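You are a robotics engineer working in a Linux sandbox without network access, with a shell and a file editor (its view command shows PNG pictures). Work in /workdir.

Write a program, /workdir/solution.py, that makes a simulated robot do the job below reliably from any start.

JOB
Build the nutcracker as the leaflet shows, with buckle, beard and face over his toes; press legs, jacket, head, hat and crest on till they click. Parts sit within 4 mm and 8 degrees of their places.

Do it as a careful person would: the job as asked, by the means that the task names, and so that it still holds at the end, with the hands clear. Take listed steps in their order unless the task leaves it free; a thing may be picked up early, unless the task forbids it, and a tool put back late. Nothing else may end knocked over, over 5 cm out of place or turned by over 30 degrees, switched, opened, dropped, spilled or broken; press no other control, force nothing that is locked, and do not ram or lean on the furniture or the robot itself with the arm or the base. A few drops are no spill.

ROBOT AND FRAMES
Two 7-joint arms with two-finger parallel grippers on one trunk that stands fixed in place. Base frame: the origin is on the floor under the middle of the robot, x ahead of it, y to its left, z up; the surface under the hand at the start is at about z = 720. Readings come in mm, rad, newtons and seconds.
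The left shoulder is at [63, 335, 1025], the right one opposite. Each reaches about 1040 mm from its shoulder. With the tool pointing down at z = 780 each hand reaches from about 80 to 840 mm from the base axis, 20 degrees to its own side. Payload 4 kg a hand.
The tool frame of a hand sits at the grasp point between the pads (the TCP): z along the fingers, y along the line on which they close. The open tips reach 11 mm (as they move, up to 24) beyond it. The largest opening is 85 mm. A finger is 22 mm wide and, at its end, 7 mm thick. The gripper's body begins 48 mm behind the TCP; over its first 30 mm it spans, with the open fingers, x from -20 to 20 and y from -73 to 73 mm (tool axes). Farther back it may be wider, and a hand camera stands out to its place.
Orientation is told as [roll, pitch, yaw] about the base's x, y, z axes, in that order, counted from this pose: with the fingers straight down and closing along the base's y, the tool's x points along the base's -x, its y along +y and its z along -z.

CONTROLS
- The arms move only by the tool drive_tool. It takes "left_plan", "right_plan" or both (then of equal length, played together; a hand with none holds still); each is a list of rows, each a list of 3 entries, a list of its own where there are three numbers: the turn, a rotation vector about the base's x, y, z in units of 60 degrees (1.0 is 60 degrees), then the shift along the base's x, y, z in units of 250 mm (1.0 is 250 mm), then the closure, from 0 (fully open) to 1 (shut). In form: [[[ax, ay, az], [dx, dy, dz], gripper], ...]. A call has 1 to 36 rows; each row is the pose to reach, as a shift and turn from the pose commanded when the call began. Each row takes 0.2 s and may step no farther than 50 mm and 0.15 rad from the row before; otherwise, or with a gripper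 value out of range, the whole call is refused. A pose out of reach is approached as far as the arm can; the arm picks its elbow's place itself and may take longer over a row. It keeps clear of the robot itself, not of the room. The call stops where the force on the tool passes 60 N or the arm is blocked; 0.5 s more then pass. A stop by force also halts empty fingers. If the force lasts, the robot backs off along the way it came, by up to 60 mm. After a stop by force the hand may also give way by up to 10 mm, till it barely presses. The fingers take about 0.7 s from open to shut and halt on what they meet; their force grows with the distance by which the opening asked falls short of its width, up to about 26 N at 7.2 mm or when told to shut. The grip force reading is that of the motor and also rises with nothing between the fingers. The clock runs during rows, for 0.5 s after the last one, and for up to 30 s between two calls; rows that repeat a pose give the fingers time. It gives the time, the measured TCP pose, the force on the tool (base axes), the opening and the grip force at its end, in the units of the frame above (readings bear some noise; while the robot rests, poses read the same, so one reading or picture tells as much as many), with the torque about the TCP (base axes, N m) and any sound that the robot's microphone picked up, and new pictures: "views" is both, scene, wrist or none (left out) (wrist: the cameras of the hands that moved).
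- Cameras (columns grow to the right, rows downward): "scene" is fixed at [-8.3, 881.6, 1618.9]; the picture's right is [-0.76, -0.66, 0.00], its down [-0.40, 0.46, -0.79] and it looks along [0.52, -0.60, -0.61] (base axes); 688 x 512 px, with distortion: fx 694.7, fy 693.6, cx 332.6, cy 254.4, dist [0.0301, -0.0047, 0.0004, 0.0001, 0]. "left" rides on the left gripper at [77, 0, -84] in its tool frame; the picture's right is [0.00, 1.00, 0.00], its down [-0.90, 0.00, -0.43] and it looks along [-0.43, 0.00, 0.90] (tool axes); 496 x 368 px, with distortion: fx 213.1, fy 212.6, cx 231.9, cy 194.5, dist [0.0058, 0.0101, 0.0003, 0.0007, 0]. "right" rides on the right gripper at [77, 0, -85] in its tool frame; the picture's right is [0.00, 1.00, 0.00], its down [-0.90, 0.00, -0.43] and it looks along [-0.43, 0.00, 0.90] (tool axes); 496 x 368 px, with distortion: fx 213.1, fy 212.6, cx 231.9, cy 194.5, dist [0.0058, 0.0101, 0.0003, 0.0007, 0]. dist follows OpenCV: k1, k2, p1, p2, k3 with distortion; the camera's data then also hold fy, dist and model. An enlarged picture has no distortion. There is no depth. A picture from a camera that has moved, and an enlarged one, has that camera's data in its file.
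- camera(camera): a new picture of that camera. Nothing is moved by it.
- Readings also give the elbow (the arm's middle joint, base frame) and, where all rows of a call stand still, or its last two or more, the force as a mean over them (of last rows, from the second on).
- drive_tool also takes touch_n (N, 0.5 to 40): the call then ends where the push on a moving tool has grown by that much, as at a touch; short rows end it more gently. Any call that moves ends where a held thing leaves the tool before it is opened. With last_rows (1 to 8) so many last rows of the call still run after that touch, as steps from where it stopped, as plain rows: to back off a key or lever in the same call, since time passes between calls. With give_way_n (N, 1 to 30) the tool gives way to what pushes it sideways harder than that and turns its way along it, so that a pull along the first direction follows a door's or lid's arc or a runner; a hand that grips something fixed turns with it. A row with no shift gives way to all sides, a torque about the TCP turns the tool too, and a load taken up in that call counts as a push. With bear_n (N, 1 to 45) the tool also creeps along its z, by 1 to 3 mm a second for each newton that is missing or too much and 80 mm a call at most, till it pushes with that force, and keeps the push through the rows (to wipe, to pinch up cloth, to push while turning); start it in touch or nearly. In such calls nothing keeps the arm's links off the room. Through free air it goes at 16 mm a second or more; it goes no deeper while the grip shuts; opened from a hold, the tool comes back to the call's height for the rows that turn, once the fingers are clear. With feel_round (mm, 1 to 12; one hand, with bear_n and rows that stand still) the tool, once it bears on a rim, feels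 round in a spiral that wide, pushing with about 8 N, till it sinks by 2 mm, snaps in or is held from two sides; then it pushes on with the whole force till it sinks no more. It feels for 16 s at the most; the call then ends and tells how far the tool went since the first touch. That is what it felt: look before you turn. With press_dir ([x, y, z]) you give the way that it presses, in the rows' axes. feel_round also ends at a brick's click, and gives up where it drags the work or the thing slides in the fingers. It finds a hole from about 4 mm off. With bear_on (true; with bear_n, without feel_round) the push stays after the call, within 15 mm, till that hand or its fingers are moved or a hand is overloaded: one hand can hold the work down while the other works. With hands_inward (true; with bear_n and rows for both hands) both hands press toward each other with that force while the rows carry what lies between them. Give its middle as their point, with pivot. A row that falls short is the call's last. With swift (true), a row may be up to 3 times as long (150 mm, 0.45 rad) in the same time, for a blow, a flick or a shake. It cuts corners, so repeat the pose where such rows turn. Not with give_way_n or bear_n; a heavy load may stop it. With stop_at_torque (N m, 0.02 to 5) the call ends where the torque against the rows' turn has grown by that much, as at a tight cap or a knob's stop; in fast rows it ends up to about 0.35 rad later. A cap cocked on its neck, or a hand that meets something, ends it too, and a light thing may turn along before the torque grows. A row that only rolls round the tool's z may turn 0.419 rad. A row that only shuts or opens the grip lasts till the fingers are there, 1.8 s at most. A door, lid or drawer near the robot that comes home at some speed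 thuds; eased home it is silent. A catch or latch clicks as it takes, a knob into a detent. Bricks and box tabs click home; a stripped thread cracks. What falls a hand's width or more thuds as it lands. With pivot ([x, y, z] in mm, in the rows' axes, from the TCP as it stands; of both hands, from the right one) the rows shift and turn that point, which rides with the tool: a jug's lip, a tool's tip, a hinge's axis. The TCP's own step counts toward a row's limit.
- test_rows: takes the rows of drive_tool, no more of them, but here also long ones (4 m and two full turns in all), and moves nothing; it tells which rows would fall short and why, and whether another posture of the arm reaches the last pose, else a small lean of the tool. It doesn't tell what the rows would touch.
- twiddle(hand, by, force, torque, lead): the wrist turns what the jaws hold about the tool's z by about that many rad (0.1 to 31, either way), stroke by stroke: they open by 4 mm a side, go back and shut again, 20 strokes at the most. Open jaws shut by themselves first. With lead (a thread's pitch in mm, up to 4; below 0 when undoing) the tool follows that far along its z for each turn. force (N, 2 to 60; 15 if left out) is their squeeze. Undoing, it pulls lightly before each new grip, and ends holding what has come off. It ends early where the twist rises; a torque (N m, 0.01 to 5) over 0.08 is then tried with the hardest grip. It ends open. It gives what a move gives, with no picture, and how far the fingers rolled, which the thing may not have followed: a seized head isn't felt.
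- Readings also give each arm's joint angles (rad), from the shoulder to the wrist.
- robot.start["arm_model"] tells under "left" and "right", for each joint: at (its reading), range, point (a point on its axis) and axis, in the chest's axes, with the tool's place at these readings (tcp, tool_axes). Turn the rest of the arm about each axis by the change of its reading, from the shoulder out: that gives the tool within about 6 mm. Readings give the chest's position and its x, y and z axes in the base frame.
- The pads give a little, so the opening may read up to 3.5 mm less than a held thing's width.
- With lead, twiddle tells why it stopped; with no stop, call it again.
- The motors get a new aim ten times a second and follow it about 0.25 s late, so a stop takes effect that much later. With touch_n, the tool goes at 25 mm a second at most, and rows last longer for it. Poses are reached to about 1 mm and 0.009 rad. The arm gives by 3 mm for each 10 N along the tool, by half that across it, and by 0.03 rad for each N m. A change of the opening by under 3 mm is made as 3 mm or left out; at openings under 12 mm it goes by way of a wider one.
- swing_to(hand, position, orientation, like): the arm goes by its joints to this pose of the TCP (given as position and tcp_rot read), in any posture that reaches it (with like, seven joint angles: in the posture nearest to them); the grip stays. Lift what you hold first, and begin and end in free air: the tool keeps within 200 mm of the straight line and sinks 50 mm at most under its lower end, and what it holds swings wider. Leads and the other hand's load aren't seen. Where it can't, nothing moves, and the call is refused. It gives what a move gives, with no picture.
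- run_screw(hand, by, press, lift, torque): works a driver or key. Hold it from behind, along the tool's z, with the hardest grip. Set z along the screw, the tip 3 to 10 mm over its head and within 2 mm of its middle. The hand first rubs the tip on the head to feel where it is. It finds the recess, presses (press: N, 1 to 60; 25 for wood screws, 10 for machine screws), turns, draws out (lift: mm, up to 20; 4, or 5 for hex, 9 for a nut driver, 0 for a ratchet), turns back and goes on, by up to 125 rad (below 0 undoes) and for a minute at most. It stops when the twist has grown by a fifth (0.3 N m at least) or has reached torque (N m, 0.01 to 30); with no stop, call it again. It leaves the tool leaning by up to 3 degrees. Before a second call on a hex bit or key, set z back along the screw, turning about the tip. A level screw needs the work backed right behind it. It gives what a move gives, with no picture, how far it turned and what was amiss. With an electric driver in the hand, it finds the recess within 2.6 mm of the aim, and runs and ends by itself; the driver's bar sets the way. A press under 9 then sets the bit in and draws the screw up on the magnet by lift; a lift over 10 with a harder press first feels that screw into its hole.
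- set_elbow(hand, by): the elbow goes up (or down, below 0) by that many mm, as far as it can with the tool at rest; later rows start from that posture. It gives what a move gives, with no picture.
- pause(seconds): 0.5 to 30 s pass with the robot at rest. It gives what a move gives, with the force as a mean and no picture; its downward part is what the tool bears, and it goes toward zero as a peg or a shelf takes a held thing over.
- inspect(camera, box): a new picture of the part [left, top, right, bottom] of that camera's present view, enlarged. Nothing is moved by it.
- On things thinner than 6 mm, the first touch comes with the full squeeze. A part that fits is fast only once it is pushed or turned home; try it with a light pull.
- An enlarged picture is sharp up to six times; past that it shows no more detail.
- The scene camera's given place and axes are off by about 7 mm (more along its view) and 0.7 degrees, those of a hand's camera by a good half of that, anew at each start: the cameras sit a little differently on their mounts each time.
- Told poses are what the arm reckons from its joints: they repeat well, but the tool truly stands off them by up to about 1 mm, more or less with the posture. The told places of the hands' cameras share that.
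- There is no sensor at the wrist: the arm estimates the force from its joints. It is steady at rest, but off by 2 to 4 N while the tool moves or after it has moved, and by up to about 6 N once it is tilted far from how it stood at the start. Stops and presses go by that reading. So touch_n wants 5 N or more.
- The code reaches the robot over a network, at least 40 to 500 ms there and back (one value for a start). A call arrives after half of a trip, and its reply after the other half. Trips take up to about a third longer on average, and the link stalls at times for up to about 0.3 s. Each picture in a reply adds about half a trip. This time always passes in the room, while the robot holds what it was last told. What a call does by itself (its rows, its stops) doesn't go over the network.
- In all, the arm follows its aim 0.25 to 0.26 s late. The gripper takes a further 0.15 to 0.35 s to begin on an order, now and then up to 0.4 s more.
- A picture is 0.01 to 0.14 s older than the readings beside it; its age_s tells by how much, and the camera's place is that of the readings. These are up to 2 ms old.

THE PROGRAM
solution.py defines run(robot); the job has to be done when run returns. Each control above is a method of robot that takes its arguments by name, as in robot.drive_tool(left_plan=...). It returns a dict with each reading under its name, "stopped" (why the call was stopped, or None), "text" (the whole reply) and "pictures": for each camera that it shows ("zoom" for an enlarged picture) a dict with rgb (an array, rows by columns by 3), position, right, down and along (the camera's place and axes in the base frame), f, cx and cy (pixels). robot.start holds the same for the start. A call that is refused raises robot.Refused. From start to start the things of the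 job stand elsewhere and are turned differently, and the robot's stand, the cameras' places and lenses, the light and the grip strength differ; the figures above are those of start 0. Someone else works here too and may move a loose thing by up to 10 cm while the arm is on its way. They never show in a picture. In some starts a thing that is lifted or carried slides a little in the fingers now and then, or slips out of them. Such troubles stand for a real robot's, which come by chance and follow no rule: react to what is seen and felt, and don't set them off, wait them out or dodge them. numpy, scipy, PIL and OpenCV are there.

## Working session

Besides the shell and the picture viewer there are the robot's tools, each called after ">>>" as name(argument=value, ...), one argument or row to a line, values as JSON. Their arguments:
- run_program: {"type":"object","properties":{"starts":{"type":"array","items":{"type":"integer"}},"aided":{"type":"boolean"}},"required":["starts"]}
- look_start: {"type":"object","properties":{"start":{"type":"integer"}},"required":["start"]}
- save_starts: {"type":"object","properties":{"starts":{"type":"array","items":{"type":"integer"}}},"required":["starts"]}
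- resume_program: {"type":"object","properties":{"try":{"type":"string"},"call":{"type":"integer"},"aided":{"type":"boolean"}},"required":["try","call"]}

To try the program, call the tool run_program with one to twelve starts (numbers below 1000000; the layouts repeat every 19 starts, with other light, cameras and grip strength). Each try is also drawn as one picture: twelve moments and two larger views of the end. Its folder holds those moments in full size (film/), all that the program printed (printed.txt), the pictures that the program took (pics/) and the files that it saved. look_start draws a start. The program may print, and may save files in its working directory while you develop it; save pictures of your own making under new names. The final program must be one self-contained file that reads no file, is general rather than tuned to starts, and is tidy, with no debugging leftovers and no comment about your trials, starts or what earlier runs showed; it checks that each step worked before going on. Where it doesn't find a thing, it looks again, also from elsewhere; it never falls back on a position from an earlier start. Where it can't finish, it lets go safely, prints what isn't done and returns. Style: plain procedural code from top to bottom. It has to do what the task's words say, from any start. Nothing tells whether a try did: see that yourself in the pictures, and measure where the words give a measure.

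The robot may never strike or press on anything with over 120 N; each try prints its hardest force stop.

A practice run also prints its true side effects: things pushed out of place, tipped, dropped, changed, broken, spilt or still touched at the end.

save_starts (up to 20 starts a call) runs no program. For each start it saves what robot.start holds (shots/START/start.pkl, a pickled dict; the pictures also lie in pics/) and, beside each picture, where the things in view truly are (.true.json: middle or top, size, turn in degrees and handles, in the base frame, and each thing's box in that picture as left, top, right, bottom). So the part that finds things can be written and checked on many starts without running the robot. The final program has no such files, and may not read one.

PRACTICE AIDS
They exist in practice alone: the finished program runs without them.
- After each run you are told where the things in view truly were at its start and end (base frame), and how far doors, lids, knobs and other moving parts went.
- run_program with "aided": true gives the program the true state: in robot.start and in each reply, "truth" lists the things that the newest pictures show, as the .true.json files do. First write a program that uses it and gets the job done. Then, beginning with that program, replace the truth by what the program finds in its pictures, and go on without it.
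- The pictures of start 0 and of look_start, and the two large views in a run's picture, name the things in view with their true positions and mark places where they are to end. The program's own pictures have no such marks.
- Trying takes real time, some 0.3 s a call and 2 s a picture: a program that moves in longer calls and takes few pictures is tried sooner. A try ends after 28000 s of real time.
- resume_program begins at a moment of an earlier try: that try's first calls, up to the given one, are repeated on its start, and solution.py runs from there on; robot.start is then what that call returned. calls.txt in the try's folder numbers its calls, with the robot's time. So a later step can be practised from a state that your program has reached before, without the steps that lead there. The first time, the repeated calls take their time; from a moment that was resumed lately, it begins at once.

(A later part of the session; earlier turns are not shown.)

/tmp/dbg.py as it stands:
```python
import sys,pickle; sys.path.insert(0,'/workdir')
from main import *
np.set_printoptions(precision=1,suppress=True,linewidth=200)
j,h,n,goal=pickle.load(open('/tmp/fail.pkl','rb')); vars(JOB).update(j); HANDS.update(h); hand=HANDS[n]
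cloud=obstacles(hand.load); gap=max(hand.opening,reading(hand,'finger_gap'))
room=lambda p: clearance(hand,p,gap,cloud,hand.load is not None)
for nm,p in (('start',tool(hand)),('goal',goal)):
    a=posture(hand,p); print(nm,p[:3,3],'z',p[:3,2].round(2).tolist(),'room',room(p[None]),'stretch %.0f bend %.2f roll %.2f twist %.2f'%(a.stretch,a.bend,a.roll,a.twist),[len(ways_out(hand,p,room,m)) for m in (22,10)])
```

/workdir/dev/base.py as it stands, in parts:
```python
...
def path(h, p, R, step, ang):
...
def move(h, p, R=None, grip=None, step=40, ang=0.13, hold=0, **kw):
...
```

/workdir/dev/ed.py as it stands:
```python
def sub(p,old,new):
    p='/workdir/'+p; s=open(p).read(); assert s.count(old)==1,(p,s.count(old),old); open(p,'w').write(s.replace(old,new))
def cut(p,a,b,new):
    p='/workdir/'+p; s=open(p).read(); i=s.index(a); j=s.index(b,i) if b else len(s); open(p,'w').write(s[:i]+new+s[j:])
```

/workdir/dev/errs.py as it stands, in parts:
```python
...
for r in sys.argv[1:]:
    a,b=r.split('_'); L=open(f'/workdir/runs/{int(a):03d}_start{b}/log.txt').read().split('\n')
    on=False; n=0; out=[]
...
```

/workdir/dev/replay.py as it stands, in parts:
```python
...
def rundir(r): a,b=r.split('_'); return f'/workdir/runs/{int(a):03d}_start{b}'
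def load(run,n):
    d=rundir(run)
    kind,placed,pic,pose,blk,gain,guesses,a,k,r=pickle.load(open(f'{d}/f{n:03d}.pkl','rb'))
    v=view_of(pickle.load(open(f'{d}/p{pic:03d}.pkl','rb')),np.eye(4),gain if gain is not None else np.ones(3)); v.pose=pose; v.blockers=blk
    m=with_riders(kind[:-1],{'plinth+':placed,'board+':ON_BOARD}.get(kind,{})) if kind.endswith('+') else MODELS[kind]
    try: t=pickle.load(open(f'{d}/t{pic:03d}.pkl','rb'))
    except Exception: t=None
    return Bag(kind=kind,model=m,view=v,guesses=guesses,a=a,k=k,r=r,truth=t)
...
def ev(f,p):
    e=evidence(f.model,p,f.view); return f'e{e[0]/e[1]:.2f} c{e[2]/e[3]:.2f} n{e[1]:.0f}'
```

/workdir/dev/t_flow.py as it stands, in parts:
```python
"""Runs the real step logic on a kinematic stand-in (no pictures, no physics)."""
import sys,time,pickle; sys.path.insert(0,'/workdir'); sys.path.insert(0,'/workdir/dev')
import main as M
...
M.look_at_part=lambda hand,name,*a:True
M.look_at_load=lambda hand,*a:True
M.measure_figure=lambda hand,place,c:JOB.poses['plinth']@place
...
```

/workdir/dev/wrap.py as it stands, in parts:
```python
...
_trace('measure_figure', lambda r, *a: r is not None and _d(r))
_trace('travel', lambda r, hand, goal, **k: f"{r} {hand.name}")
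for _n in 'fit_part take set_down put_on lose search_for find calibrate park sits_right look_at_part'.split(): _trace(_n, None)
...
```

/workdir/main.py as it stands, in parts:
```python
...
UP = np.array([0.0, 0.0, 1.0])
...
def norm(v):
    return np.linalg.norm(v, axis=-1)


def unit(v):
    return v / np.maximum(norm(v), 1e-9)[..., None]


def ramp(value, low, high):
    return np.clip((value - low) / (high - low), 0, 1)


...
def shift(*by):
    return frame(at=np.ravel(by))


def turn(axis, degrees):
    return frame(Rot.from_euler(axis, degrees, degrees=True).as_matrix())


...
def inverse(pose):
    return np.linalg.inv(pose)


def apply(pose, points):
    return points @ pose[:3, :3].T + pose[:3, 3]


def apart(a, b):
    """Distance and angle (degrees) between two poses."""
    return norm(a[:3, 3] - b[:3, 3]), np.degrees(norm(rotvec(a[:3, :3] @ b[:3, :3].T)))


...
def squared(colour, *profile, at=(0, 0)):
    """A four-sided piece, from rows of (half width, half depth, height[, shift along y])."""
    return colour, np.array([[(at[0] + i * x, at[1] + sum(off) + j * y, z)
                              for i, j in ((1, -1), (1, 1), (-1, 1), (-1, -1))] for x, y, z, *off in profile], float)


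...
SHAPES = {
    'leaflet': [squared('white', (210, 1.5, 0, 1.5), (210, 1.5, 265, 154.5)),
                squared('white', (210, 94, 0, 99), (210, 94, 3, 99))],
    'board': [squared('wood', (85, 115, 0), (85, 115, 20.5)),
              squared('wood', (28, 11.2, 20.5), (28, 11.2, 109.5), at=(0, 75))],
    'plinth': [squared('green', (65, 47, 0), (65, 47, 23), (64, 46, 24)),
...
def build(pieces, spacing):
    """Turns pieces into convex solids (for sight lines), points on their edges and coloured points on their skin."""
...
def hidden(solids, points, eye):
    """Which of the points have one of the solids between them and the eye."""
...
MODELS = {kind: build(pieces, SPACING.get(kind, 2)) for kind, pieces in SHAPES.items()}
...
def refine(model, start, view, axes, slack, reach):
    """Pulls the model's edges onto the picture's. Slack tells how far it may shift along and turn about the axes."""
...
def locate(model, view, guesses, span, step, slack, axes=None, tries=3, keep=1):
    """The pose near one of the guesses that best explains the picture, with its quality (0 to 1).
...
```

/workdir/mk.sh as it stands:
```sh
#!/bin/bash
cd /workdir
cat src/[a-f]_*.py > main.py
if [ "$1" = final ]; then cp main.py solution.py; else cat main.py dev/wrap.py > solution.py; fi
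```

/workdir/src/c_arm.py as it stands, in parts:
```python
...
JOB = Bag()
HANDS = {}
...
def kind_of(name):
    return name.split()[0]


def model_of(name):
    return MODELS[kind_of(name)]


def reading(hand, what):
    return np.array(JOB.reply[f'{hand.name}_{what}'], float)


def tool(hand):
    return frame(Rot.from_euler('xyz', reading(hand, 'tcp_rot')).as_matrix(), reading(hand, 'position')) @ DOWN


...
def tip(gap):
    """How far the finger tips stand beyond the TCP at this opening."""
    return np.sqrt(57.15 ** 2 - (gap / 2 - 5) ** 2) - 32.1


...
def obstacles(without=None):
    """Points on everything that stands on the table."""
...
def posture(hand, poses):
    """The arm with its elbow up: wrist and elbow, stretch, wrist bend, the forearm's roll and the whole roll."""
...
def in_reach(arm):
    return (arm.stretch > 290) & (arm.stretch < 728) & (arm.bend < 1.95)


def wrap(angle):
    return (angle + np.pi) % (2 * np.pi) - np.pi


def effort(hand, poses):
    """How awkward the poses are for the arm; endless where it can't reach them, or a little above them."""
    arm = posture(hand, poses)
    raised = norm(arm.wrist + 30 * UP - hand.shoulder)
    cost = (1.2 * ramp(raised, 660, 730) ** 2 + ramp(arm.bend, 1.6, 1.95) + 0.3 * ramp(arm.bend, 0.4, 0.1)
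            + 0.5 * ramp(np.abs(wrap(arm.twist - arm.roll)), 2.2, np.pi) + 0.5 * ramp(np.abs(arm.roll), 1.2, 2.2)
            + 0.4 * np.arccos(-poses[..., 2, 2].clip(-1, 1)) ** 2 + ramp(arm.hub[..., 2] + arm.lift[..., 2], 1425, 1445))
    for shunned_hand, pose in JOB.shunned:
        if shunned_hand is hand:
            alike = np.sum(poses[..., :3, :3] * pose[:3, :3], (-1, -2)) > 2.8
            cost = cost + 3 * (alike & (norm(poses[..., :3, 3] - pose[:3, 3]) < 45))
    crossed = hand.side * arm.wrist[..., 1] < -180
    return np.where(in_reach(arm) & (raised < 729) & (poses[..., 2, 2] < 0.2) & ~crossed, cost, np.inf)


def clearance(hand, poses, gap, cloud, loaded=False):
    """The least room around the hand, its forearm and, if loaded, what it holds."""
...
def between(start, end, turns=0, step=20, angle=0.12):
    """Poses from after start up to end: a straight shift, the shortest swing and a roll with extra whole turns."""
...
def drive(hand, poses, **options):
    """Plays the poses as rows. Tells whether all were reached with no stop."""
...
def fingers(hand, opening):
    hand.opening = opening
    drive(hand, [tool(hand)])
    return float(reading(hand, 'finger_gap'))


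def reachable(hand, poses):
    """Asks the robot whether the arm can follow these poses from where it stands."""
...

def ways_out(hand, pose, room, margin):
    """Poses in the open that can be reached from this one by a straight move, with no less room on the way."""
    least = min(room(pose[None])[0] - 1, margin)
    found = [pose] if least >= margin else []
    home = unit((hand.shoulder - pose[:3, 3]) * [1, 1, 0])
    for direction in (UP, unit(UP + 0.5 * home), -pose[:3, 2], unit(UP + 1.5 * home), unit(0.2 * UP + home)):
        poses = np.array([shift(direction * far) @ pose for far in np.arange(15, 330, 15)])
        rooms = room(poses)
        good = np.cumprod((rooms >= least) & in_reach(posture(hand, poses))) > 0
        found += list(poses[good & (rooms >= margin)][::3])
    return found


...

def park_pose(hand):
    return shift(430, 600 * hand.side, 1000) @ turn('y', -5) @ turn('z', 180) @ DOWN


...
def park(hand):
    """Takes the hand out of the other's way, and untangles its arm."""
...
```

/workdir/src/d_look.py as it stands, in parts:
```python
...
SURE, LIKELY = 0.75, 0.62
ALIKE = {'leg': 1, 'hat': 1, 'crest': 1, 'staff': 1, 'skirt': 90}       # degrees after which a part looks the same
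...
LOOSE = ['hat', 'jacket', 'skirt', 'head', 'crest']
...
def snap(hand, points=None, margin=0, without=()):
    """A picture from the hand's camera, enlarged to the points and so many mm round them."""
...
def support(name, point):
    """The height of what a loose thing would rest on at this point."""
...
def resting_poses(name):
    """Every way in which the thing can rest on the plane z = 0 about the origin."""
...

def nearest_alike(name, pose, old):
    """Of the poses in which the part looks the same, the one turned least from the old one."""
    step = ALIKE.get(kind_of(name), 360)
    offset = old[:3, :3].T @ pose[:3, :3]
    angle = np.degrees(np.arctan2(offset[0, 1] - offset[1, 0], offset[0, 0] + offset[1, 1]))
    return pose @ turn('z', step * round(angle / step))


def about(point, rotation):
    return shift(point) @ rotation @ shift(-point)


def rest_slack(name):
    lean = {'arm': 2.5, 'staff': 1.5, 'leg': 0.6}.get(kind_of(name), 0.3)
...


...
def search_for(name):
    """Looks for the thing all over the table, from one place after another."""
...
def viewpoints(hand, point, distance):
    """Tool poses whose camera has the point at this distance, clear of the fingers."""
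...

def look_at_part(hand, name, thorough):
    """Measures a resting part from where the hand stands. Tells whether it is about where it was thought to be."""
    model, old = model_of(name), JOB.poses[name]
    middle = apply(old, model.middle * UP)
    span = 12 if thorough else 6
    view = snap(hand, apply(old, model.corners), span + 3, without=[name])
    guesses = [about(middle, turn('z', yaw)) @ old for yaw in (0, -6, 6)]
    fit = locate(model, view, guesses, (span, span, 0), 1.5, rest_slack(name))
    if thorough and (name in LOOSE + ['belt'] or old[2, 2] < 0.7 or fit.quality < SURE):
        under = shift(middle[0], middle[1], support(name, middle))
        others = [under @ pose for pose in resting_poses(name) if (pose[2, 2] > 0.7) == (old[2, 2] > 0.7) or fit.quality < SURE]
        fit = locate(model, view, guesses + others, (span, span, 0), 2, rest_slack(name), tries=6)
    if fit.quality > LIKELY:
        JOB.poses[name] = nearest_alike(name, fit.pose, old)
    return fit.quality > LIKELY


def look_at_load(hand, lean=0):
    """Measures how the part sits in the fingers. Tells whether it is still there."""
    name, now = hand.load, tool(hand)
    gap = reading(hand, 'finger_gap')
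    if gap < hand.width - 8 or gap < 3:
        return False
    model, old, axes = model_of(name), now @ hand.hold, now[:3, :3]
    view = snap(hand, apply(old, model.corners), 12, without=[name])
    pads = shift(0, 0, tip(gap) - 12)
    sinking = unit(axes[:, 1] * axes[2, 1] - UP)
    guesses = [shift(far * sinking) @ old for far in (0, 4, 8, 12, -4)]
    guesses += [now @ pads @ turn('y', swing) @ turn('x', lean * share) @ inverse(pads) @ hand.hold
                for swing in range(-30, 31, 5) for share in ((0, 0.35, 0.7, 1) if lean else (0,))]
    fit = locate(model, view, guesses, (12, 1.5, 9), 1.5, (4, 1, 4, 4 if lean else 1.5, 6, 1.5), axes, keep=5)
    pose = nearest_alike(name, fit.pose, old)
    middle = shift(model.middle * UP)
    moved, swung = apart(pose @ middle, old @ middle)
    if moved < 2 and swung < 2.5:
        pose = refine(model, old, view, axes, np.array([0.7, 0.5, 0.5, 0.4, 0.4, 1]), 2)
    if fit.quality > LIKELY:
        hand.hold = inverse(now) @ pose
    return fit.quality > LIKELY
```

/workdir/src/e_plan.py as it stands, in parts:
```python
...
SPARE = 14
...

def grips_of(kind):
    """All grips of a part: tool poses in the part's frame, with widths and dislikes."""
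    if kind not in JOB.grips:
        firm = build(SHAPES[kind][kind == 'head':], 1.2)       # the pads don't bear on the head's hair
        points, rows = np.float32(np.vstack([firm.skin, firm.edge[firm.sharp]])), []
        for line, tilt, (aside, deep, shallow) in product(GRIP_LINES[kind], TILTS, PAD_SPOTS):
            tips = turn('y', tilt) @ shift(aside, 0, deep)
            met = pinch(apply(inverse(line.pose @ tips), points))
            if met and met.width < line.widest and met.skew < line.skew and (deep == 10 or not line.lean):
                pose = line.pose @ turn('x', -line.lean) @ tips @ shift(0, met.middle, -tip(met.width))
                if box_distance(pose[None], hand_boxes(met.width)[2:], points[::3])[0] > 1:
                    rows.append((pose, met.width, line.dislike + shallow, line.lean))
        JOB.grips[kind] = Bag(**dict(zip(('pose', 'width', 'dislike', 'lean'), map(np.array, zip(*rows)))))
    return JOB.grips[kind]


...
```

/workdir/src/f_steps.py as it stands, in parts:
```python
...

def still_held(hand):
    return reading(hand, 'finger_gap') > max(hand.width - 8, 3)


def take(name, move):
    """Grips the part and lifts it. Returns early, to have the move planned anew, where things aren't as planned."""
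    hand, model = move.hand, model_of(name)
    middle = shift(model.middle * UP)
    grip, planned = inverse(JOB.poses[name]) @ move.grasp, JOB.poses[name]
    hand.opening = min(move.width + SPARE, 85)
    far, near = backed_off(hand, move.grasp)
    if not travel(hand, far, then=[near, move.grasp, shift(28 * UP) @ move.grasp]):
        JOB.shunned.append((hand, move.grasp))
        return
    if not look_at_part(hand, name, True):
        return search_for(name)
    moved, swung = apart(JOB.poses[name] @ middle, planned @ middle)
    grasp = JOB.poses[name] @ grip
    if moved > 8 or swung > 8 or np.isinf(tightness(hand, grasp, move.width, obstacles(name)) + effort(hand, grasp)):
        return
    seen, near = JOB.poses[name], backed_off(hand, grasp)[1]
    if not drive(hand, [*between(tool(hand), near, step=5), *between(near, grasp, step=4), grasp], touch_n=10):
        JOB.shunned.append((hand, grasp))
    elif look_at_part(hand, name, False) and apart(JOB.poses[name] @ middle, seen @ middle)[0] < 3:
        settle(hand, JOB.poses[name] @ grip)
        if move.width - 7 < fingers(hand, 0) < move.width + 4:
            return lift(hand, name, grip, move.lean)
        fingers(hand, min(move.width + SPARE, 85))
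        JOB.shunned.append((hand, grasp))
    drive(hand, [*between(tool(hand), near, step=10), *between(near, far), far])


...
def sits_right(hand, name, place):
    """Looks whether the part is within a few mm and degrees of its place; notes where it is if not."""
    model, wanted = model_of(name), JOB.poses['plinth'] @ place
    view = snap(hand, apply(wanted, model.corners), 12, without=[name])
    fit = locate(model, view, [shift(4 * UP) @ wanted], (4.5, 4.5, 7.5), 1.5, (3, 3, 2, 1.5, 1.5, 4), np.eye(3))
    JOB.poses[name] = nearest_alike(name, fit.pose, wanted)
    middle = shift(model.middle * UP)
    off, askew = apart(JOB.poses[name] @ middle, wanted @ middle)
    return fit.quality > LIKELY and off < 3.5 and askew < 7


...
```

```bash
cd /workdir; cat > /tmp/e.py <<'E'
import sys; sys.path.insert(0,'/workdir/dev')
from ed import *
cut('src/c_arm.py',"def ways_out","def park_pose",'''def ways_out(hand, pose, room, margin, bends=2):
    """Chains of straight moves from this pose into the open, with no less room on the way than at the pose."""
    here = room(pose[None])[0]
    least, roomiest = min(here - 1, margin), (here + 0.5, None)
    found = [[pose]] if least >= margin else []
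    home = unit((hand.shoulder - pose[:3, 3]) * [1, 1, 0])
    usual = [UP, UP + 0.5 * home, -pose[:3, 2], UP + 1.5 * home, 0.2 * UP + home]
    around = [apply(turn('z', heading), home) + rise * UP for heading in range(0, 360, 30) for rise in (0.1, 1)]
    for directions in (usual, around):
        for direction in unit(np.array(directions)):
            poses = np.array([shift(direction * far) @ pose for far in np.r_[7, 15:330:15]])
            rooms = np.full(len(poses), -np.inf)
            for part in np.split(np.arange(len(poses)), [2, 8]):
                rooms[part] = np.where(in_reach(posture(hand, poses[part])), room(poses[part]), -np.inf)
                if rooms[part].min() < least:
                    break
            good = np.cumprod(rooms >= least) > 0
            found += [[pose, out] for out in poses[good & (rooms >= margin)][::3]]
            roomiest = max([roomiest, *zip(rooms[good], poses[good])], key=lambda option: option[0])
        if found:
            return found
    if bends and roomiest[1] is not None:
        return [[pose] + chain for chain in ways_out(hand, roomiest[1], room, margin, bends - 1)]
    return []


def routes(hand, goal):
    """Yields clear routes to the goal, the shortest first: the poses out of the start's surroundings, the extra
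    turns on the way across, and the poses into the goal's."""
    start, cloud = tool(hand), obstacles(hand.load)
    gap = max(hand.opening, reading(hand, 'finger_gap'))
    joints = reading(hand, 'joint angles')
    rolled = hand.side * (joints[6] + joints[4])

    def room(poses):
        return clearance(hand, poses, gap, cloud, hand.load is not None)

    def length(chains):
        places = np.array([pose[:3, 3] for pose in chains[0] + chains[1]])
        off_table = 340 * ramp(places[:, 0], 570, 400).max() if hand.load else 0
        return norm(np.diff(places, axis=0)).sum() + off_table

    twists = [np.unwrap(np.r_[rolled, posture(hand, between(start, goal, turns)).twist])[-1] for turns in (0, -1, 1)]
    roll = np.clip(posture(hand, goal).roll, -1.6, 1.6)
    windings = sorted((abs(twist - roll) - 0.5 * (turns == 0), turns) for twist, turns in zip(twists, (0, -1, 1)))
    for margin in (22, 10):
        ways_in = [chain[::-1] for chain in ways_out(hand, goal, room, margin)]
        pairs = sorted(product(ways_out(hand, start, room, margin), ways_in), key=length)
        for _, turns in windings[:2]:
            given = 0
            for out, into in pairs[:20] + pairs[20::max(1, len(pairs) // 100)]:
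                poses = between(out[-1], into[0], turns)
                if (in_reach(posture(hand, poses)).all() and room(poses[2::5]).min(initial=40) >= margin
                        and room(poses).min() >= margin):
                    yield out, turns, into
                    given += 1
                    if given == 2:
                        break


def along(stops, step, angle, turns=0):
    """Poses that lead through the stops, with a halt at each."""
    return [pose for start, end in zip(stops, stops[1:]) if turns or max(apart(start, end)) > 0.01
            for pose in [*between(start, end, turns, step, angle), end]]


def travel(hand, goal, then=()):
    """Goes to the goal by a clear route, provided that the arm can go on from there through the poses in then."""
    other = HANDS['left' if hand.name == 'right' else 'right']
    mine, theirs = [other.side * np.r_[pose[1, 3], posture(hand, pose).wrist[1]] for pose in (goal, tool(other))]
    if theirs.min() - mine.max() < 400 and apart(tool(other), park_pose(other))[0] > 30:
        park(other)
    for out, turns, into in routes(hand, goal):
        across = [out[-1], into[0]]
        if reachable(hand, along(out, 40, 0.2) + along(across, 40, 0.2, turns) + along(into, 40, 0.2) + [goal, *then]):
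            speed = (45, 0.14) if hand.load else (75, 0.3)
            poses = along(out, 30, 0.12) + along(across, *speed, turns) + along(into, 30, 0.12)
            return drive(hand, poses + [goal], swift=hand.load is None)
    return False


''')
sub('src/c_arm.py',"""    for shunned_hand, pose in JOB.shunned:
        if shunned_hand is hand:
            alike = np.sum(poses[..., :3, :3] * pose[:3, :3], (-1, -2)) > 2.8
            cost = cost + 3 * (alike & (norm(poses[..., :3, 3] - pose[:3, 3]) < 45))
    crossed = hand.side * arm.wrist[..., 1] < -180
    return np.where(in_reach(arm) & (raised < 729) & (poses[..., 2, 2] < 0.2) & ~crossed, cost, np.inf)
""","""    failures = sum((np.sum(poses[..., :3, :3] * pose[:3, :3], (-1, -2)) > 2.8) & (norm(poses[..., :3, 3] - pose[:3, 3]) < 45)
                   for shunned_hand, pose in JOB.shunned if shunned_hand is hand)
    fair = in_reach(arm) & (raised < 729) & (poses[..., 2, 2] < 0.2) & (hand.side * arm.wrist[..., 1] > -180)
    return np.where(fair & (failures < 3), cost + 2 * failures, np.inf)
""")
sub('src/e_plan.py',"""                    rows.append((pose, met.width, line.dislike + shallow, line.lean))
""","""                    blind = blindness(kind, apply(pose, HANDS['left'].mount[:3, 3]))
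                    rows.append((pose, met.width, line.dislike + shallow + blind, line.lean))
""")
sub('src/e_plan.py',"def grips_of(kind):",'''def blindness(kind, eye):
    """How badly a camera at this point of the part's frame can tell the part's pose."""
    model = MODELS[kind]
    points, normals = [values[::1 + len(values) // 200] for values in (model.skin, model.normal)]
    points = points[np.sum(unit(eye - points) * normals, 1) > 0.3]
    heights = points[~hidden(model.solids, points, eye), 2]
    return 2 * ramp(np.ptp(heights) / np.ptp(model.skin[:, 2]), 0.6, 0.3) + 0.5 * faceless(kind, eye)


def grips_of(kind):''')
sub('src/d_look.py',"def look_at_part(",'''def faceless(name, eye):
    """Whether this is the head and an eye at this point of its frame sees only hair, which doesn't tell its turn."""
    return name == 'head' and unit(eye - 25 * UP)[1] > 0.25


def look_in_the_face(hand):
    """Measures the head from its front. Tells whether it is about where it was thought to be."""
    pose = JOB.poses['head']
    poses = viewpoints(hand, apply(pose, 25 * UP), 220)
    eyes = apply(inverse(pose), (poses @ hand.mount)[:, :3, 3])
    cost = effort(hand, poses) + 3 * norm(unit(eyes - 25 * UP) - unit(np.array([0, -1, 1.2])))
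    cost += 0.3 * ramp(np.sum(poses[:, :3, :3] * tool(hand)[:3, :3], (1, 2)), 3, -1)
    cost[clearance(hand, poses, hand.opening, obstacles()) < 25] = np.inf
    for i in np.argsort(cost)[:6]:
        if np.isfinite(cost[i]) and not faceless('head', eyes[i]) and travel(hand, poses[i]):
            return look_at_part(hand, 'head', True)
    return True


def look_at_part(''')
cut('src/d_look.py',"    guesses = [about(middle, turn('z', yaw)) @ old for yaw in (0, -6, 6)]",None,'''    guesses = [about(middle, turn('z', yaw)) @ old for yaw in (0, -6, 6)]
    fit = locate(model, view, guesses, (span, span, 0), 1.5, rest_slack(name))
    if thorough and (name in LOOSE + ['belt'] or old[2, 2] < 0.7 or fit.quality < SURE):
        under = shift(middle[0], middle[1], support(name, middle))
        others = [under @ pose for pose in resting_poses(name) if (pose[2, 2] > 0.7) == (old[2, 2] > 0.7) or fit.quality < SURE]
        fit = locate(model, view, guesses + others, (span, span, 0), 2, rest_slack(name), tries=6)
    if fit.quality > LIKELY:
        JOB.poses[name] = nearest_alike(name, fit.pose, old, view)
    return fit.quality > LIKELY


def look_at_load(hand, lean=0):
    """Measures how the part sits in the fingers. Tells whether it could be made out there.

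    It may be as it was, or have slid down or swung about the pads, or have shifted in any way: the simplest of these
    that explains the picture is taken.
    """
    if not still_held(hand):
        return False
    name, now = hand.load, tool(hand)
    model, old, axes = model_of(name), now @ hand.hold, now[:3, :3]
    view = snap(hand, apply(old, model.corners), 12, without=[name])
    pads = now @ shift(0, 0, tip(reading(hand, 'finger_gap')) - 12)
    sinking = unit(axes[:, 1] * axes[2, 1] - UP)

    def swung(axis, degrees):
        return pads @ turn(axis, degrees) @ inverse(pads)

    steady = [swung('x', lean * share) @ old for share in ((1, 0.7, 0.35, 0) if lean else (0,))]
    slid = [shift(far * sinking) @ swung('y', swing) @ pose for pose in steady[::2]
            for far in (0, 2, 4, 6, 8, 11, 14, 18, -3, -6) for swing in sorted(range(-32, 33, 4), key=abs)]
    shifted = [swung('y', swing) @ swung(axis, degrees) @ old for swing in range(-40, 41, 10)
               for axis in 'xz' for degrees in (-20, -10, 0, 10, 20)]
    shifted += [old @ turn('z', roll) for roll in (-20, -12, -6, 6, 12, 20)]
    best = Bag(quality=0)
    for guesses, span, slack in ((steady, 0, (0.5, 0.5, 0.4, 2 if lean else 0.5, 0.4, 0.7)),
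                                 (slid, 0, (1, 0.7, 1.2, 2 if lean else 1, 2.5, 1)), (shifted, 1, (4, 2, 4, 5, 6, 5))):
        if best.quality < 0.86:
            fit = locate(model, view, guesses, np.array([12, 3, 12]) * span, 1.5, slack, axes, keep=len(steady))
            best = fit if fit.quality > best.quality + 0.06 else best
    if best.quality > LIKELY:
        hand.hold = inverse(now) @ nearest_alike(name, best.pose, old, view)
    return best.quality > LIKELY


def still_held(hand):
    return reading(hand, 'finger_gap') > 4
''')
sub('src/d_look.py','''def nearest_alike(name, pose, old):
    """Of the poses in which the part looks the same, the one turned least from the old one."""
    step = ALIKE.get(kind_of(name), 360)
''','''def nearest_alike(name, pose, old, view):
    """Of the poses in which the part looks the same in this view, the one turned least from the old one."""
    step = 1 if faceless(name, apply(inverse(pose), view.pose[:3, 3])) else ALIKE.get(kind_of(name), 360)
''')
sub('src/f_steps.py',"nearest_alike(name, fit.pose, wanted)","nearest_alike(name, fit.pose, wanted, view)")
cut('src/f_steps.py',"def still_held","def take","")
sub('src/f_steps.py',"""    grip, planned = inverse(JOB.poses[name]) @ move.grasp, JOB.poses[name]
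    hand.opening = min(move.width + SPARE, 85)
""","""    grip, planned = inverse(JOB.poses[name]) @ move.grasp, JOB.poses[name]
    hand.opening = min(move.width + SPARE, 85)
    if faceless(name, apply(grip, hand.mount[:3, 3])) and not look_in_the_face(hand):
        return search_for(name)
""")
sub('dev/wrap.py',"lambda r, hand, goal, **k:","lambda r, hand, goal, *a, **k:")
E
python3 /tmp/e.py; ./mk.sh; sed -i 's/^M.look_at_load=/M.look_in_the_face=lambda hand:True\nM.look_at_load=/' dev/t_flow.py
cat > dev/flow_all.sh <<'E'
#!/bin/bash
cd /workdir; export OMP_NUM_THREADS=1
python3 dev/t_flow.py 0 2 4 6 8 10 12 14 16 18 "$@" > /tmp/pl1.txt 2>&1 & python3 dev/t_flow.py 1 3 5 7 9 11 13 15 17 "$@" > /tmp/pl2.txt 2>&1; wait; cat /tmp/pl1.txt /tmp/pl2.txt | sort -n
E
chmod +x dev/flow_all.sh; dev/flow_all.sh
```

```text
  JOB.reply = JOB.robot.drive_tool(**rows_of(hand, start, poses[:count]), **options)
  JOB.reply = JOB.robot.drive_tool(**rows_of(hand, start, poses[:count]), **options)
/workdir/main.py:619: UserWarning: Gimbal lock detected. Setting third angle to zero since it is not possible to uniquely determine all angles.
/workdir/main.py:619: UserWarning: Gimbal lock detected. Setting third angle to zero since it is not possible to uniquely determine all angles.
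0 |leg l25/12 |leg l25/0 |ski l18/0 |bel l52/0 |jac r67/37h l56/0 |arm l22/3 |arm l22/9 |hea r48/12h l48/0 |hat l56/25 |cre r19/1 |sta l9/50 (51s 17m)
1 |leg l25/12 |leg l25/0 |ski l18/12 |bel l52/0 |jac r58/26h r67/37 |arm l22/3 |arm l22/9 |hea l48/38 |hat l56/12 |cre r19/2 |sta l9/50 (35s 15m)
2 |leg l25/12 |leg l25/12 |ski r18/0 |bel l52/0 |jac r67/24 |arm l22/22 |arm l22/3 |hea r48/12 |hat r56/12 |cre r19/2 |sta r9/76 (58s 17m)
3 |leg l25/12 |leg l25/0 |ski r18/12 |bel l52/0 |jac r56/12 |arm l22/9L-8 |arm l22/9L-8 |hea r48/25 |hat r56/25 |cre r19/1 |sta r9/50 (29s 17m)
4 |leg l25/12 |leg l25/0 |ski l18/12 |bel l52/0 |jac l66/5 |arm l22/9 |arm l22/3 |hea r48/25 |hat r56/38 |cre r28/41h l19/1 |sta r9/63 (53s 16m)
5 |leg l25/12 |leg l25/0 |ski l18/12 |bel l52/0 |jac r67/12h l56/0 |arm l22/9 |arm l22/3 |hea l48/12 |hat r56/38 |cre r19/1 |sta r9/50 (38s 15m)
6 |leg l25/12 |leg l25/0 |ski l18/0 |bel l52/0 |jac r67/37h l56/0 |arm l22/3 |arm l22/22 |hea r48/25 |hat r56/38 |cre r19/1 |sta l9/76 (50s 17m)
7 |leg l25/12 |leg l25/0 |ski r18/25 |bel l52/0 |jac r67/37h l56/12 |arm l22/3 |arm l22/22 |hea r48/25 |hat r56/38 |cre r19/12 |sta l9/50 (35s 16m)
8 |leg l25/12 |leg l25/0 |ski r18/38 |bel l52/0 |jac r67/24h l56/12 |arm l22/3 |arm l22/9 |hea r48/25 |hat l56/0 |cre r19/1 |sta l9/50 (37s 20m)
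9 |leg l25/12 |leg l25/0 |ski r18/12 |bel l52/0 |jac r67/37h l56/12 |arm l22/3 |arm l22/22 |hea l48/12 |hat r56/25 |cre r19/1 |sta l9/50 (36s 19m)
10 |leg l25/12 |leg l25/0 |ski l18/0 |bel l52/0 |jac r67/23h l67/37 |arm l22/3 |arm l22/22 |hea r48/25 |hat l56/12 |cre r28/15h r19/1 |sta l9/50 (65s 20m)
11 |leg l25/12 |leg l25/0 |ski l18/12 |bel l52/0 |jac r67/12 |arm l22/9 |arm l22/9 |hea l48/38 |hat r56/38 |cre r19/12 |sta l9/50 (30s 15m)
12 |leg l25/12 |leg l25/0 |ski l18/12 |bel l52/0 |jac r67/5 |arm l22/22 |arm l22/3 |hea r48/12 |hat r56/25 |cre r19/21h r19/1 |sta l9/50 (49s 16m)
13 |leg l25/12 |leg l25/0 |ski r18/12 |bel l52/0 |jac r67/12h l56/25 |arm l22/22 |arm l22/3 |hea r48/25 |hat r56/25 |cre r19/21h r19/1 |sta l9/50 (49s 18m)
14 |leg l25/12 |leg l25/0 |ski r18/12 |bel l52/0 |jac r67/12 |arm l22/15 |arm l22/22 |hea r48/25 |hat r56/38 |cre r19/12 |sta l9/50 (29s 17m)
15 |leg l25/12 |leg l25/0 |ski r18/12 |bel l52/0 Xput_on++ Xset_down+++++ l52/0 |jac r67/24 |arm l22/16L-16 |arm l22/18L-16 |hea r48/12 |hat l56/12 |cre r19/1 |sta l9/50 (74s 19m)
16 |leg l25/12 |leg l25/0 |ski l18/0 |bel l52/0 |jac r67/37h l56/0 |arm l22/3 |arm l22/22 |hea l48/12 |hat r56/38 |cre l19/1 |sta l9/50 (36s 16m)
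17 |leg l25/12 |leg l25/0 |ski l18/12 |bel l52/0 |jac l56/12 |arm l22/3 |arm l22/9 |hea r48/25 |hat r56/38 |cre r19/21h r19/1 |sta l9/50 (47s 14m)
18 |leg l25/12 |leg l25/0 |ski l18/0 |bel l52/0 |jac l67/24 |arm l22/16L16 |arm l22/18L16 |hea r48/38 |hat r56/38 |cre r19/1 |sta l9/63 (34s 13m)
```

```bash
cd /workdir; sed -i 's/^import sys,time,pickle;/import sys,time,pickle,warnings; warnings.simplefilter("ignore");/' dev/t_flow.py; python3 dev/t_flow.py 15 belt -d; cat >> /tmp/dbg.py <<'E'
p=tool(hand)
print('board',JOB.poses['board'][:3,3],'staff',JOB.poses['staff'][:3,3],'x',p[:3,0].round(2).tolist())
ps=np.array([shift(0,0,z)@p for z in range(0,120,10)]); print(room(ps),posture(hand,ps).stretch)
E
python3 /tmp/dbg.py
```

```text
start [781.4 366.4 793.1] z [0.0, 0.0, -1.0] room [2.5] stretch 725 bend 1.49 roll 0.00 twist 2.94 [0, 2]
goal [685.6  24.  894.1] z [0.0, 0.0, -1.0] room [18.] stretch 719 bend 1.58 roll 0.00 twist 2.63 [2, 26]
board [770. 326. 720.] staff [728.2 379.6 725. ] x [-0.97, -0.24, 0.0]
[ 2.5  2.8  4.6  8.9 18.1 19.6 19.6 19.6 19.6 19.6 21.2 22.8] [725.3 726.5 727.7 729.1 730.7 732.4 734.2 736.1 738.2 740.4 742.7 745.2]|bel l52/0 Xput_on
```

```bash
cd /workdir; cat > /tmp/e.py <<'E'
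import sys; sys.path.insert(0,'/workdir/dev')
from ed import *
sub('src/c_arm.py',"""        if found:
            return found
    if bends and roomiest[1] is not None:
        return [[pose] + chain for chain in ways_out(hand, roomiest[1], room, margin, bends - 1)]
    return []
""","""        if len(found) >= 8:
            return found
    if bends and roomiest[1] is not None:
        found += [[pose] + chain for chain in ways_out(hand, roomiest[1], room, margin, bends - 1)]
    return found
""")
sub('src/c_arm.py',"(arm.stretch < 728)","(arm.stretch < 731)")
E
python3 /tmp/e.py; ./mk.sh; python3 dev/t_flow.py 15 18 belt arm
```

```text
15 |bel l52/0 Xput_on++ l52/0 |arm l22/16L-16 |arm l22/18L-16 (21s 5m)
18 |bel l52/0 |arm l22/16L16 |arm l22/18L16 (8s 5m)
```

```bash
cd /workdir; python3 dev/t_flow.py 15 belt -d; cat >> /tmp/dbg.py <<'E'
for m in (22,10):
    outs=ways_out(hand,tool(hand),room,m); ins=ways_out(hand,goal,room,m)
    print(m,[c[-1][:3,3] for c in outs][:8],[c[-1][:3,3] for c in ins][:5])
    for turns in (0,-1,1):
        ps=between(outs[-1][-1],ins[-1][-1],turns); print(turns,room(ps).min(),posture(hand,ps).stretch.max())
E
python3 /tmp/dbg.py | tail -8
```

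```text
start [781.4 366.4 793.1] z [0.0, 0.0, -1.0] room [2.5] stretch 725 bend 1.49 roll 0.00 twist 2.94 [0, 15]
goal [685.6  24.  894.1] z [0.0, 0.0, -1.0] room [18.] stretch 719 bend 1.58 roll 0.00 twist 2.63 [20, 26]
board [770. 326. 720.] staff [728.2 379.6 725. ] x [-0.97, -0.24, 0.0]
[ 2.5  2.8  4.6  8.9 18.1 19.6 19.6 19.6 19.6 19.6 21.2 22.8] [725.3 726.5 727.7 729.1 730.7 732.4 734.2 736.1 738.2 740.4 742.7 745.2]
22 [] [array([685.6,  24. , 909.1]), array([685.6,  24. , 909.1]), array([676.2,   5. , 915.4]), array([686.6,   9.1, 895.6]), array([686.3,  13.4, 904.8])]|bel l52/0 Xput_on
Traceback (most recent call last):
  File "/tmp/dbg.py", line 16, in <module>
    ps=between(outs[-1][-1],ins[-1][-1],turns); print(turns,room(ps).min(),posture(hand,ps).stretch.max())
               ~~~~^^^^
IndexError: list index out of range
```

```bash
cd /workdir; sed -i 's/^for m in (22,10):/for m in (10,):/' /tmp/dbg.py; python3 /tmp/dbg.py | tail -4
```

```text
10 [array([781.4, 366.4, 830.1]), array([778.3, 366.3, 829.3]), array([781.4, 366.4, 830.1]), array([775.6, 366.2, 827. ]), array([776.4, 366.2, 828. ]), array([775.5, 362.7, 823.8]), array([777.2, 363.8, 828. ]), array([778.2, 360.2, 823.8])] [array([685.6,  24. , 894.1]), array([685.6,  24. , 901.1]), array([682.8,  25.4, 900.4]), array([667.6,  32.9, 934.4]), array([649.5,  41.8, 974.6])]
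0 -19.4041748046875 710.3726077333426
-1 -19.95343017578125 718.7414656327992
1 -6.78118896484375 719.1247426347036
```

```bash
cd /workdir; cat > /tmp/e.py <<'E'
import sys; sys.path.insert(0,'/workdir/dev')
from ed import *
cut('src/c_arm.py',"def ways_out","def routes",'''def ways_out(hand, pose, room, margin, wanted):
    """About so many chains of straight moves from this pose into the open, with no less room on the way than there."""
    home = unit((hand.shoulder - pose[:3, 3]) * [1, 1, 0])
    usual = [UP, UP + 0.5 * home, -pose[:3, 2], UP + 1.5 * home, 0.2 * UP + home]
    around = [apply(turn('z', heading), home) + rise * UP for heading in range(0, 360, 30) for rise in (0.1, 1)]
    chain, reached, roots = [pose], [], []
    found = [chain] if room(pose[None])[0] >= margin else []
    for _ in range(5):
        least = min(room(chain[-1][None])[0] - 1, margin)
        for directions in (usual, around):
            for direction in unit(np.array(directions)):
                poses = np.array([shift(direction * far) @ chain[-1] for far in np.r_[7, 15:330:15]])
                rooms = np.full(len(poses), -np.inf)
                for part in np.split(np.arange(len(poses)), [2, 8]):
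                    rooms[part] = np.where(in_reach(posture(hand, poses[part])), room(poses[part]), -np.inf)
                    if rooms[part].min() < least:
                        break
                good = np.cumprod(rooms >= least) > 0
                found += [chain + [out] for out in poses[good & (rooms >= margin)][::3]]
                reached += [(chain + [out], spare) for out, spare in zip(poses[good], rooms[good])]
            if len(found) >= wanted:
                return found
        if not reached:
            break
        roots.append(chain[-1][:3, 3])
        chain = max(reached, key=lambda end: 20 * min(end[1], margin) + norm(end[0][-1][:3, 3] - roots).min())[0]
    return found


''')
sub('src/c_arm.py',"""    for margin in (22, 10):
        ways_in = [chain[::-1] for chain in ways_out(hand, goal, room, margin)]
        pairs = sorted(product(ways_out(hand, start, room, margin), ways_in), key=length)
""","""    for margin, wanted in ((22, 8), (10, 8), (8, 150)):
        outs, ins = [ways_out(hand, pose, room, margin, wanted) for pose in (start, goal)]
        pairs = sorted(product(outs[::1 + len(outs) // 80], [chain[::-1] for chain in ins[::1 + len(ins) // 80]]), key=length)
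""")
sub('src/c_arm.py',"pairs[20::max(1, len(pairs) // 100)]","pairs[20::1 + len(pairs) // (100 + wanted)]")
E
python3 /tmp/e.py; ./mk.sh; python3 dev/t_flow.py 15 2 belt arm staff
```

```text
15 |bel l52/0 |arm l22/16L-16 |arm l22/18L-16 |sta l9/50 (12s 6m)
2 |bel l52/0 |arm l22/22 |arm l22/3 |sta r9/76 (37s 7m)
```

```bash
cd /workdir; cat > /tmp/v.py <<'E'
import sys,re; sys.path.insert(0,'/workdir/dev')
from replay import *
S=SHAPES['arm']
variants={'old':S,
 'round':[squared('gold',(18.4,10.4,0),(18.9,10.9,1),(18.9,10.9,4.2),(18.6,10.6,5.2),(17.9,9.9,5.9),(16.9,8.9,6.2))]+S[1:],
 'round2':[squared('gold',(18.2,10.3,0),(18.8,10.9,1.2),(18.8,10.9,4.2),(18.5,10.6,5.2),(17.8,9.9,5.9),(16.8,8.9,6.2)),squared('wood',(3.2,4.2,-13),(4,5,-12),(4,5,0),at=(-13.3,0))]+S[2:]}
ms={k:build(v,2) for k,v in variants.items()}
for run in ('17_0','17_2'):
  L=open(rundir(run)+'/log.txt').read()
  for n in [int(x) for x in re.findall(r'locate f(\d+) p\d+ arm ',L)]:
    if run=='17_2' and 84<n<100: continue
    f=load(run,n); c=apply(f.r.pose,f.model.middle)
    t=min([t for t in f.truth if t['name'].endswith('arm')],key=lambda t:norm(c-t['centre']))
    yaw=turn('z',t['yaw']); s=np.sign(apply(inverse(yaw),f.r.pose[:3,2])[0]) if t['tilt']<2 else 1
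    T=shift(t['centre'])@yaw@turn('y',t['tilt'])@shift(-f.model.middle)
    eye=apply(inverse(T),f.view.pose[:3,3]); out=[]
    for k,m in ms.items():
        p=refine(m,T,f.view,np.eye(3),np.array([3,3,3,4,4,4.]),1.5); f.model=m
        out.append(f"{k} {(apply(p,np.array([-13.3,0,-12]))-apply(T,np.array([-13.3,0,-12])))@yaw[:3,:3]} a{apart(p,T)[1]:.0f} {ev(f,p)[:5]}")
    print(run,n,'el%.0f'%np.degrees(np.arctan2(eye[2],eye[0])),' '.join(out).replace('  ',' '))
E
python3 /tmp/v.py
```

```text
17_0 78 el111 old [-0.5 0.1 1.1] a2 e0.82 round [ 2.9 0.3 -6.5] a1 e0.95 round2 [ 3.6 0.3 -7.4] a5 e0.95
17_0 79 el120 old [ 1.4 0.1 -1.8] a1 e0.80 round [ 3.4 0.3 -4.7] a2 e0.95 round2 [ 3.5 0.3 -4.8] a2 e0.95
17_0 80 el120 old [-0.2 0.3 0.1] a2 e0.78 round [-0.6 0.5 1. ] a2 e0.91 round2 [-0.3 0.4 0.5] a1 e0.91
17_0 82 el120 old [-0.1 -0.1 -0.6] a3 e0.70 round [ 2.1 -0.1 -4.7] a5 e0.70 round2 [-1.5 -0.2 1.4] a3 e0.70
17_0 83 el113 old [-1.3 -0.3 1.6] a3 e0.86 round [-1.  0.1 1.2] a5 e0.94 round2 [-0.9 0.1 1. ] a5 e0.93
17_0 84 el74 old [0. 0.1 0.7] a1 e0.85 round [-2.2 -0.2 -5.7] a1 e0.95 round2 [-1.8 -0.1 -4.6] a1 e0.94
17_0 85 el62 old [-1.9 0.1 -2.6] a1 e0.94 round [-1.1 0.2 -1.4] a1 e0.92 round2 [-0.7 0.1 -0.8] a1 e0.92
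17_0 86 el62 old [-0.9 0.3 -1. ] a1 e0.92 round [-0.2 0.1 0.2] a1 e0.92 round2 [0.2 0.1 0.9] a1 e0.93
17_2 64 el85 old [-1.1 -0.9 -4.8] a5 e0.91 round [-1.4 0.4 -4.9] a4 e0.92 round2 [ 1.3 0.3 -3.1] a6 e0.85
17_2 65 el73 old [ 0.3 -0.1 0.2] a2 e0.86 round [ 0.2 0.2 -1.1] a1 e0.96 round2 [ 0.4 0.1 -0.6] a1 e0.96
17_2 66 el72 old [-0.2 -0.4 -2. ] a2 e0.90 round [ 0.5 -0. -0.3] a1 e0.89 round2 [0.8 0. 0.5] a1 e0.88
17_2 68 el72 old [ 0.1 -0.8 1.1] a2 e0.94 round [ 0.1 -0.4 0.9] a2 e0.94 round2 [ 0.3 -0.3 1.5] a1 e0.95
17_2 69 el89 old [-0.7 -0.5 0.8] a3 e0.95 round [ 0.5 -0.5 1. ] a2 e0.91 round2 [ 0.2 -0.3 1.8] a1 e0.90
17_2 70 el100 old [-0.4 -0.5 -0.2] a1 e0.80 round [ 0.1 -2.5 -0.8] a6 e0.95 round2 [-0. -2.6 0.1] a6 e0.93
17_2 71 el112 old [-0.4 -0.8 0.5] a2 e0.77 round [ 1.9 -1. -3.8] a6 e0.90 round2 [ 2. -1. -3.8] a7 e0.90
17_2 72 el111 old [-0.  0. -1.2] a1 e0.88 round [-0.3 -0. -0.7] a2 e0.86 round2 [-0.3 -0. -0.6] a2 e0.86
17_2 74 el120 old [-0.4 0.  0.3] a3 e0.31 round [-0.5 -0.7 0.3] a4 e0.40 round2 [-0.5 -0.7 0.6] a5 e0.41
17_2 75 el109 old [-1.7 -1.2 2.7] a5 e0.85 round [-1.4 -0.1 2.2] a6 e0.94 round2 [-1.2 -0.1 1.8] a4 e0.94
17_2 76 el104 old [-1.4 -1.3 2.1] a5 e0.85 round [-1.6 -0.5 2.8] a9 e0.95 round2 [-1.5 -0.5 2.7] a7 e0.96
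17_2 77 el115 old [-1.4 -0.5 2.5] a4 e0.83 round [-0.9 -0.3 1.2] a1 e0.94 round2 [-0.8 -0.3 1.1] a1 e0.94
17_2 78 el117 old [-2.4 -0.1 3.4] a5 e0.82 round [-1.3 0.1 0.8] a1 e0.85 round2 [-0.6 0.  0.5] a4 e0.79
17_2 80 el116 old [-1.5 -0.5 2.9] a5 e0.87 round [-1.1 -0.3 1.8] a2 e0.92 round2 [-1.1 -0.2 1.8] a1 e0.91
17_2 82 el127 old [-0.4 -0.9 0.6] a2 e0.46 round [ 0.1 -0.4 -0.5] a1 e0.51 round2 [ 0.4 -0.5 -0.6] a1 e0.49
17_2 84 el117 old [-2.7 0.1 3.9] a5 e0.83 round [-0.5 0.1 0.4] a3 e0.83 round2 [-0.6 0.1 0.5] a3 e0.82
17_2 100 el117 old [ 0.2 -0.4 -0.5] a1 e0.83 round [-0.8 -0.2 1.4] a2 e0.91 round2 [-1. -0.1 1.7] a2 e0.94
17_2 101 el108 old [-0.1 0.3 1.4] a1 e0.73 round [-0.5 0.6 2.2] a2 e0.95 round2 [-0.3 0.5 2. ] a1 e0.94
17_2 102 el104 old [ 0.3 -0.2 1. ] a3 e0.74 round [-0.6 0.3 2.3] a2 e0.91 round2 [-0.4 0.3 2.2] a1 e0.90
17_2 103 el112 old [ 0.4 -0. -0. ] a1 e0.81 round [-0.2 0.2 1.4] a1 e0.94 round2 [-0.1 0.2 1.3] a1 e0.94
17_2 104 el114 old [-1.3 0.4 3.2] a3 e0.75 round [-0.9 0.5 2.4] a2 e0.89 round2 [-0.8 0.5 2.4] a2 e0.89
17_2 106 el115 old [-2.  0.1 2.3] a4 e0.84 round [-0.5 0.2 0.1] a4 e0.82 round2 [-0.5 0.3 0.2] a3 e0.81
17_2 108 el125 old [-0.1 -1.1 0.8] a4 e0.53 round [ 0.3 -0.4 -0.4] a2 e0.54 round2 [ 0.5 -0.4 -0.4] a2 e0.52
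17_2 109 el111 old [-1.2 0.4 2.4] a3 e0.76 round [-0.8 0.4 1.7] a1 e0.95 round2 [-0.7 0.3 1.6] a1 e0.94
```

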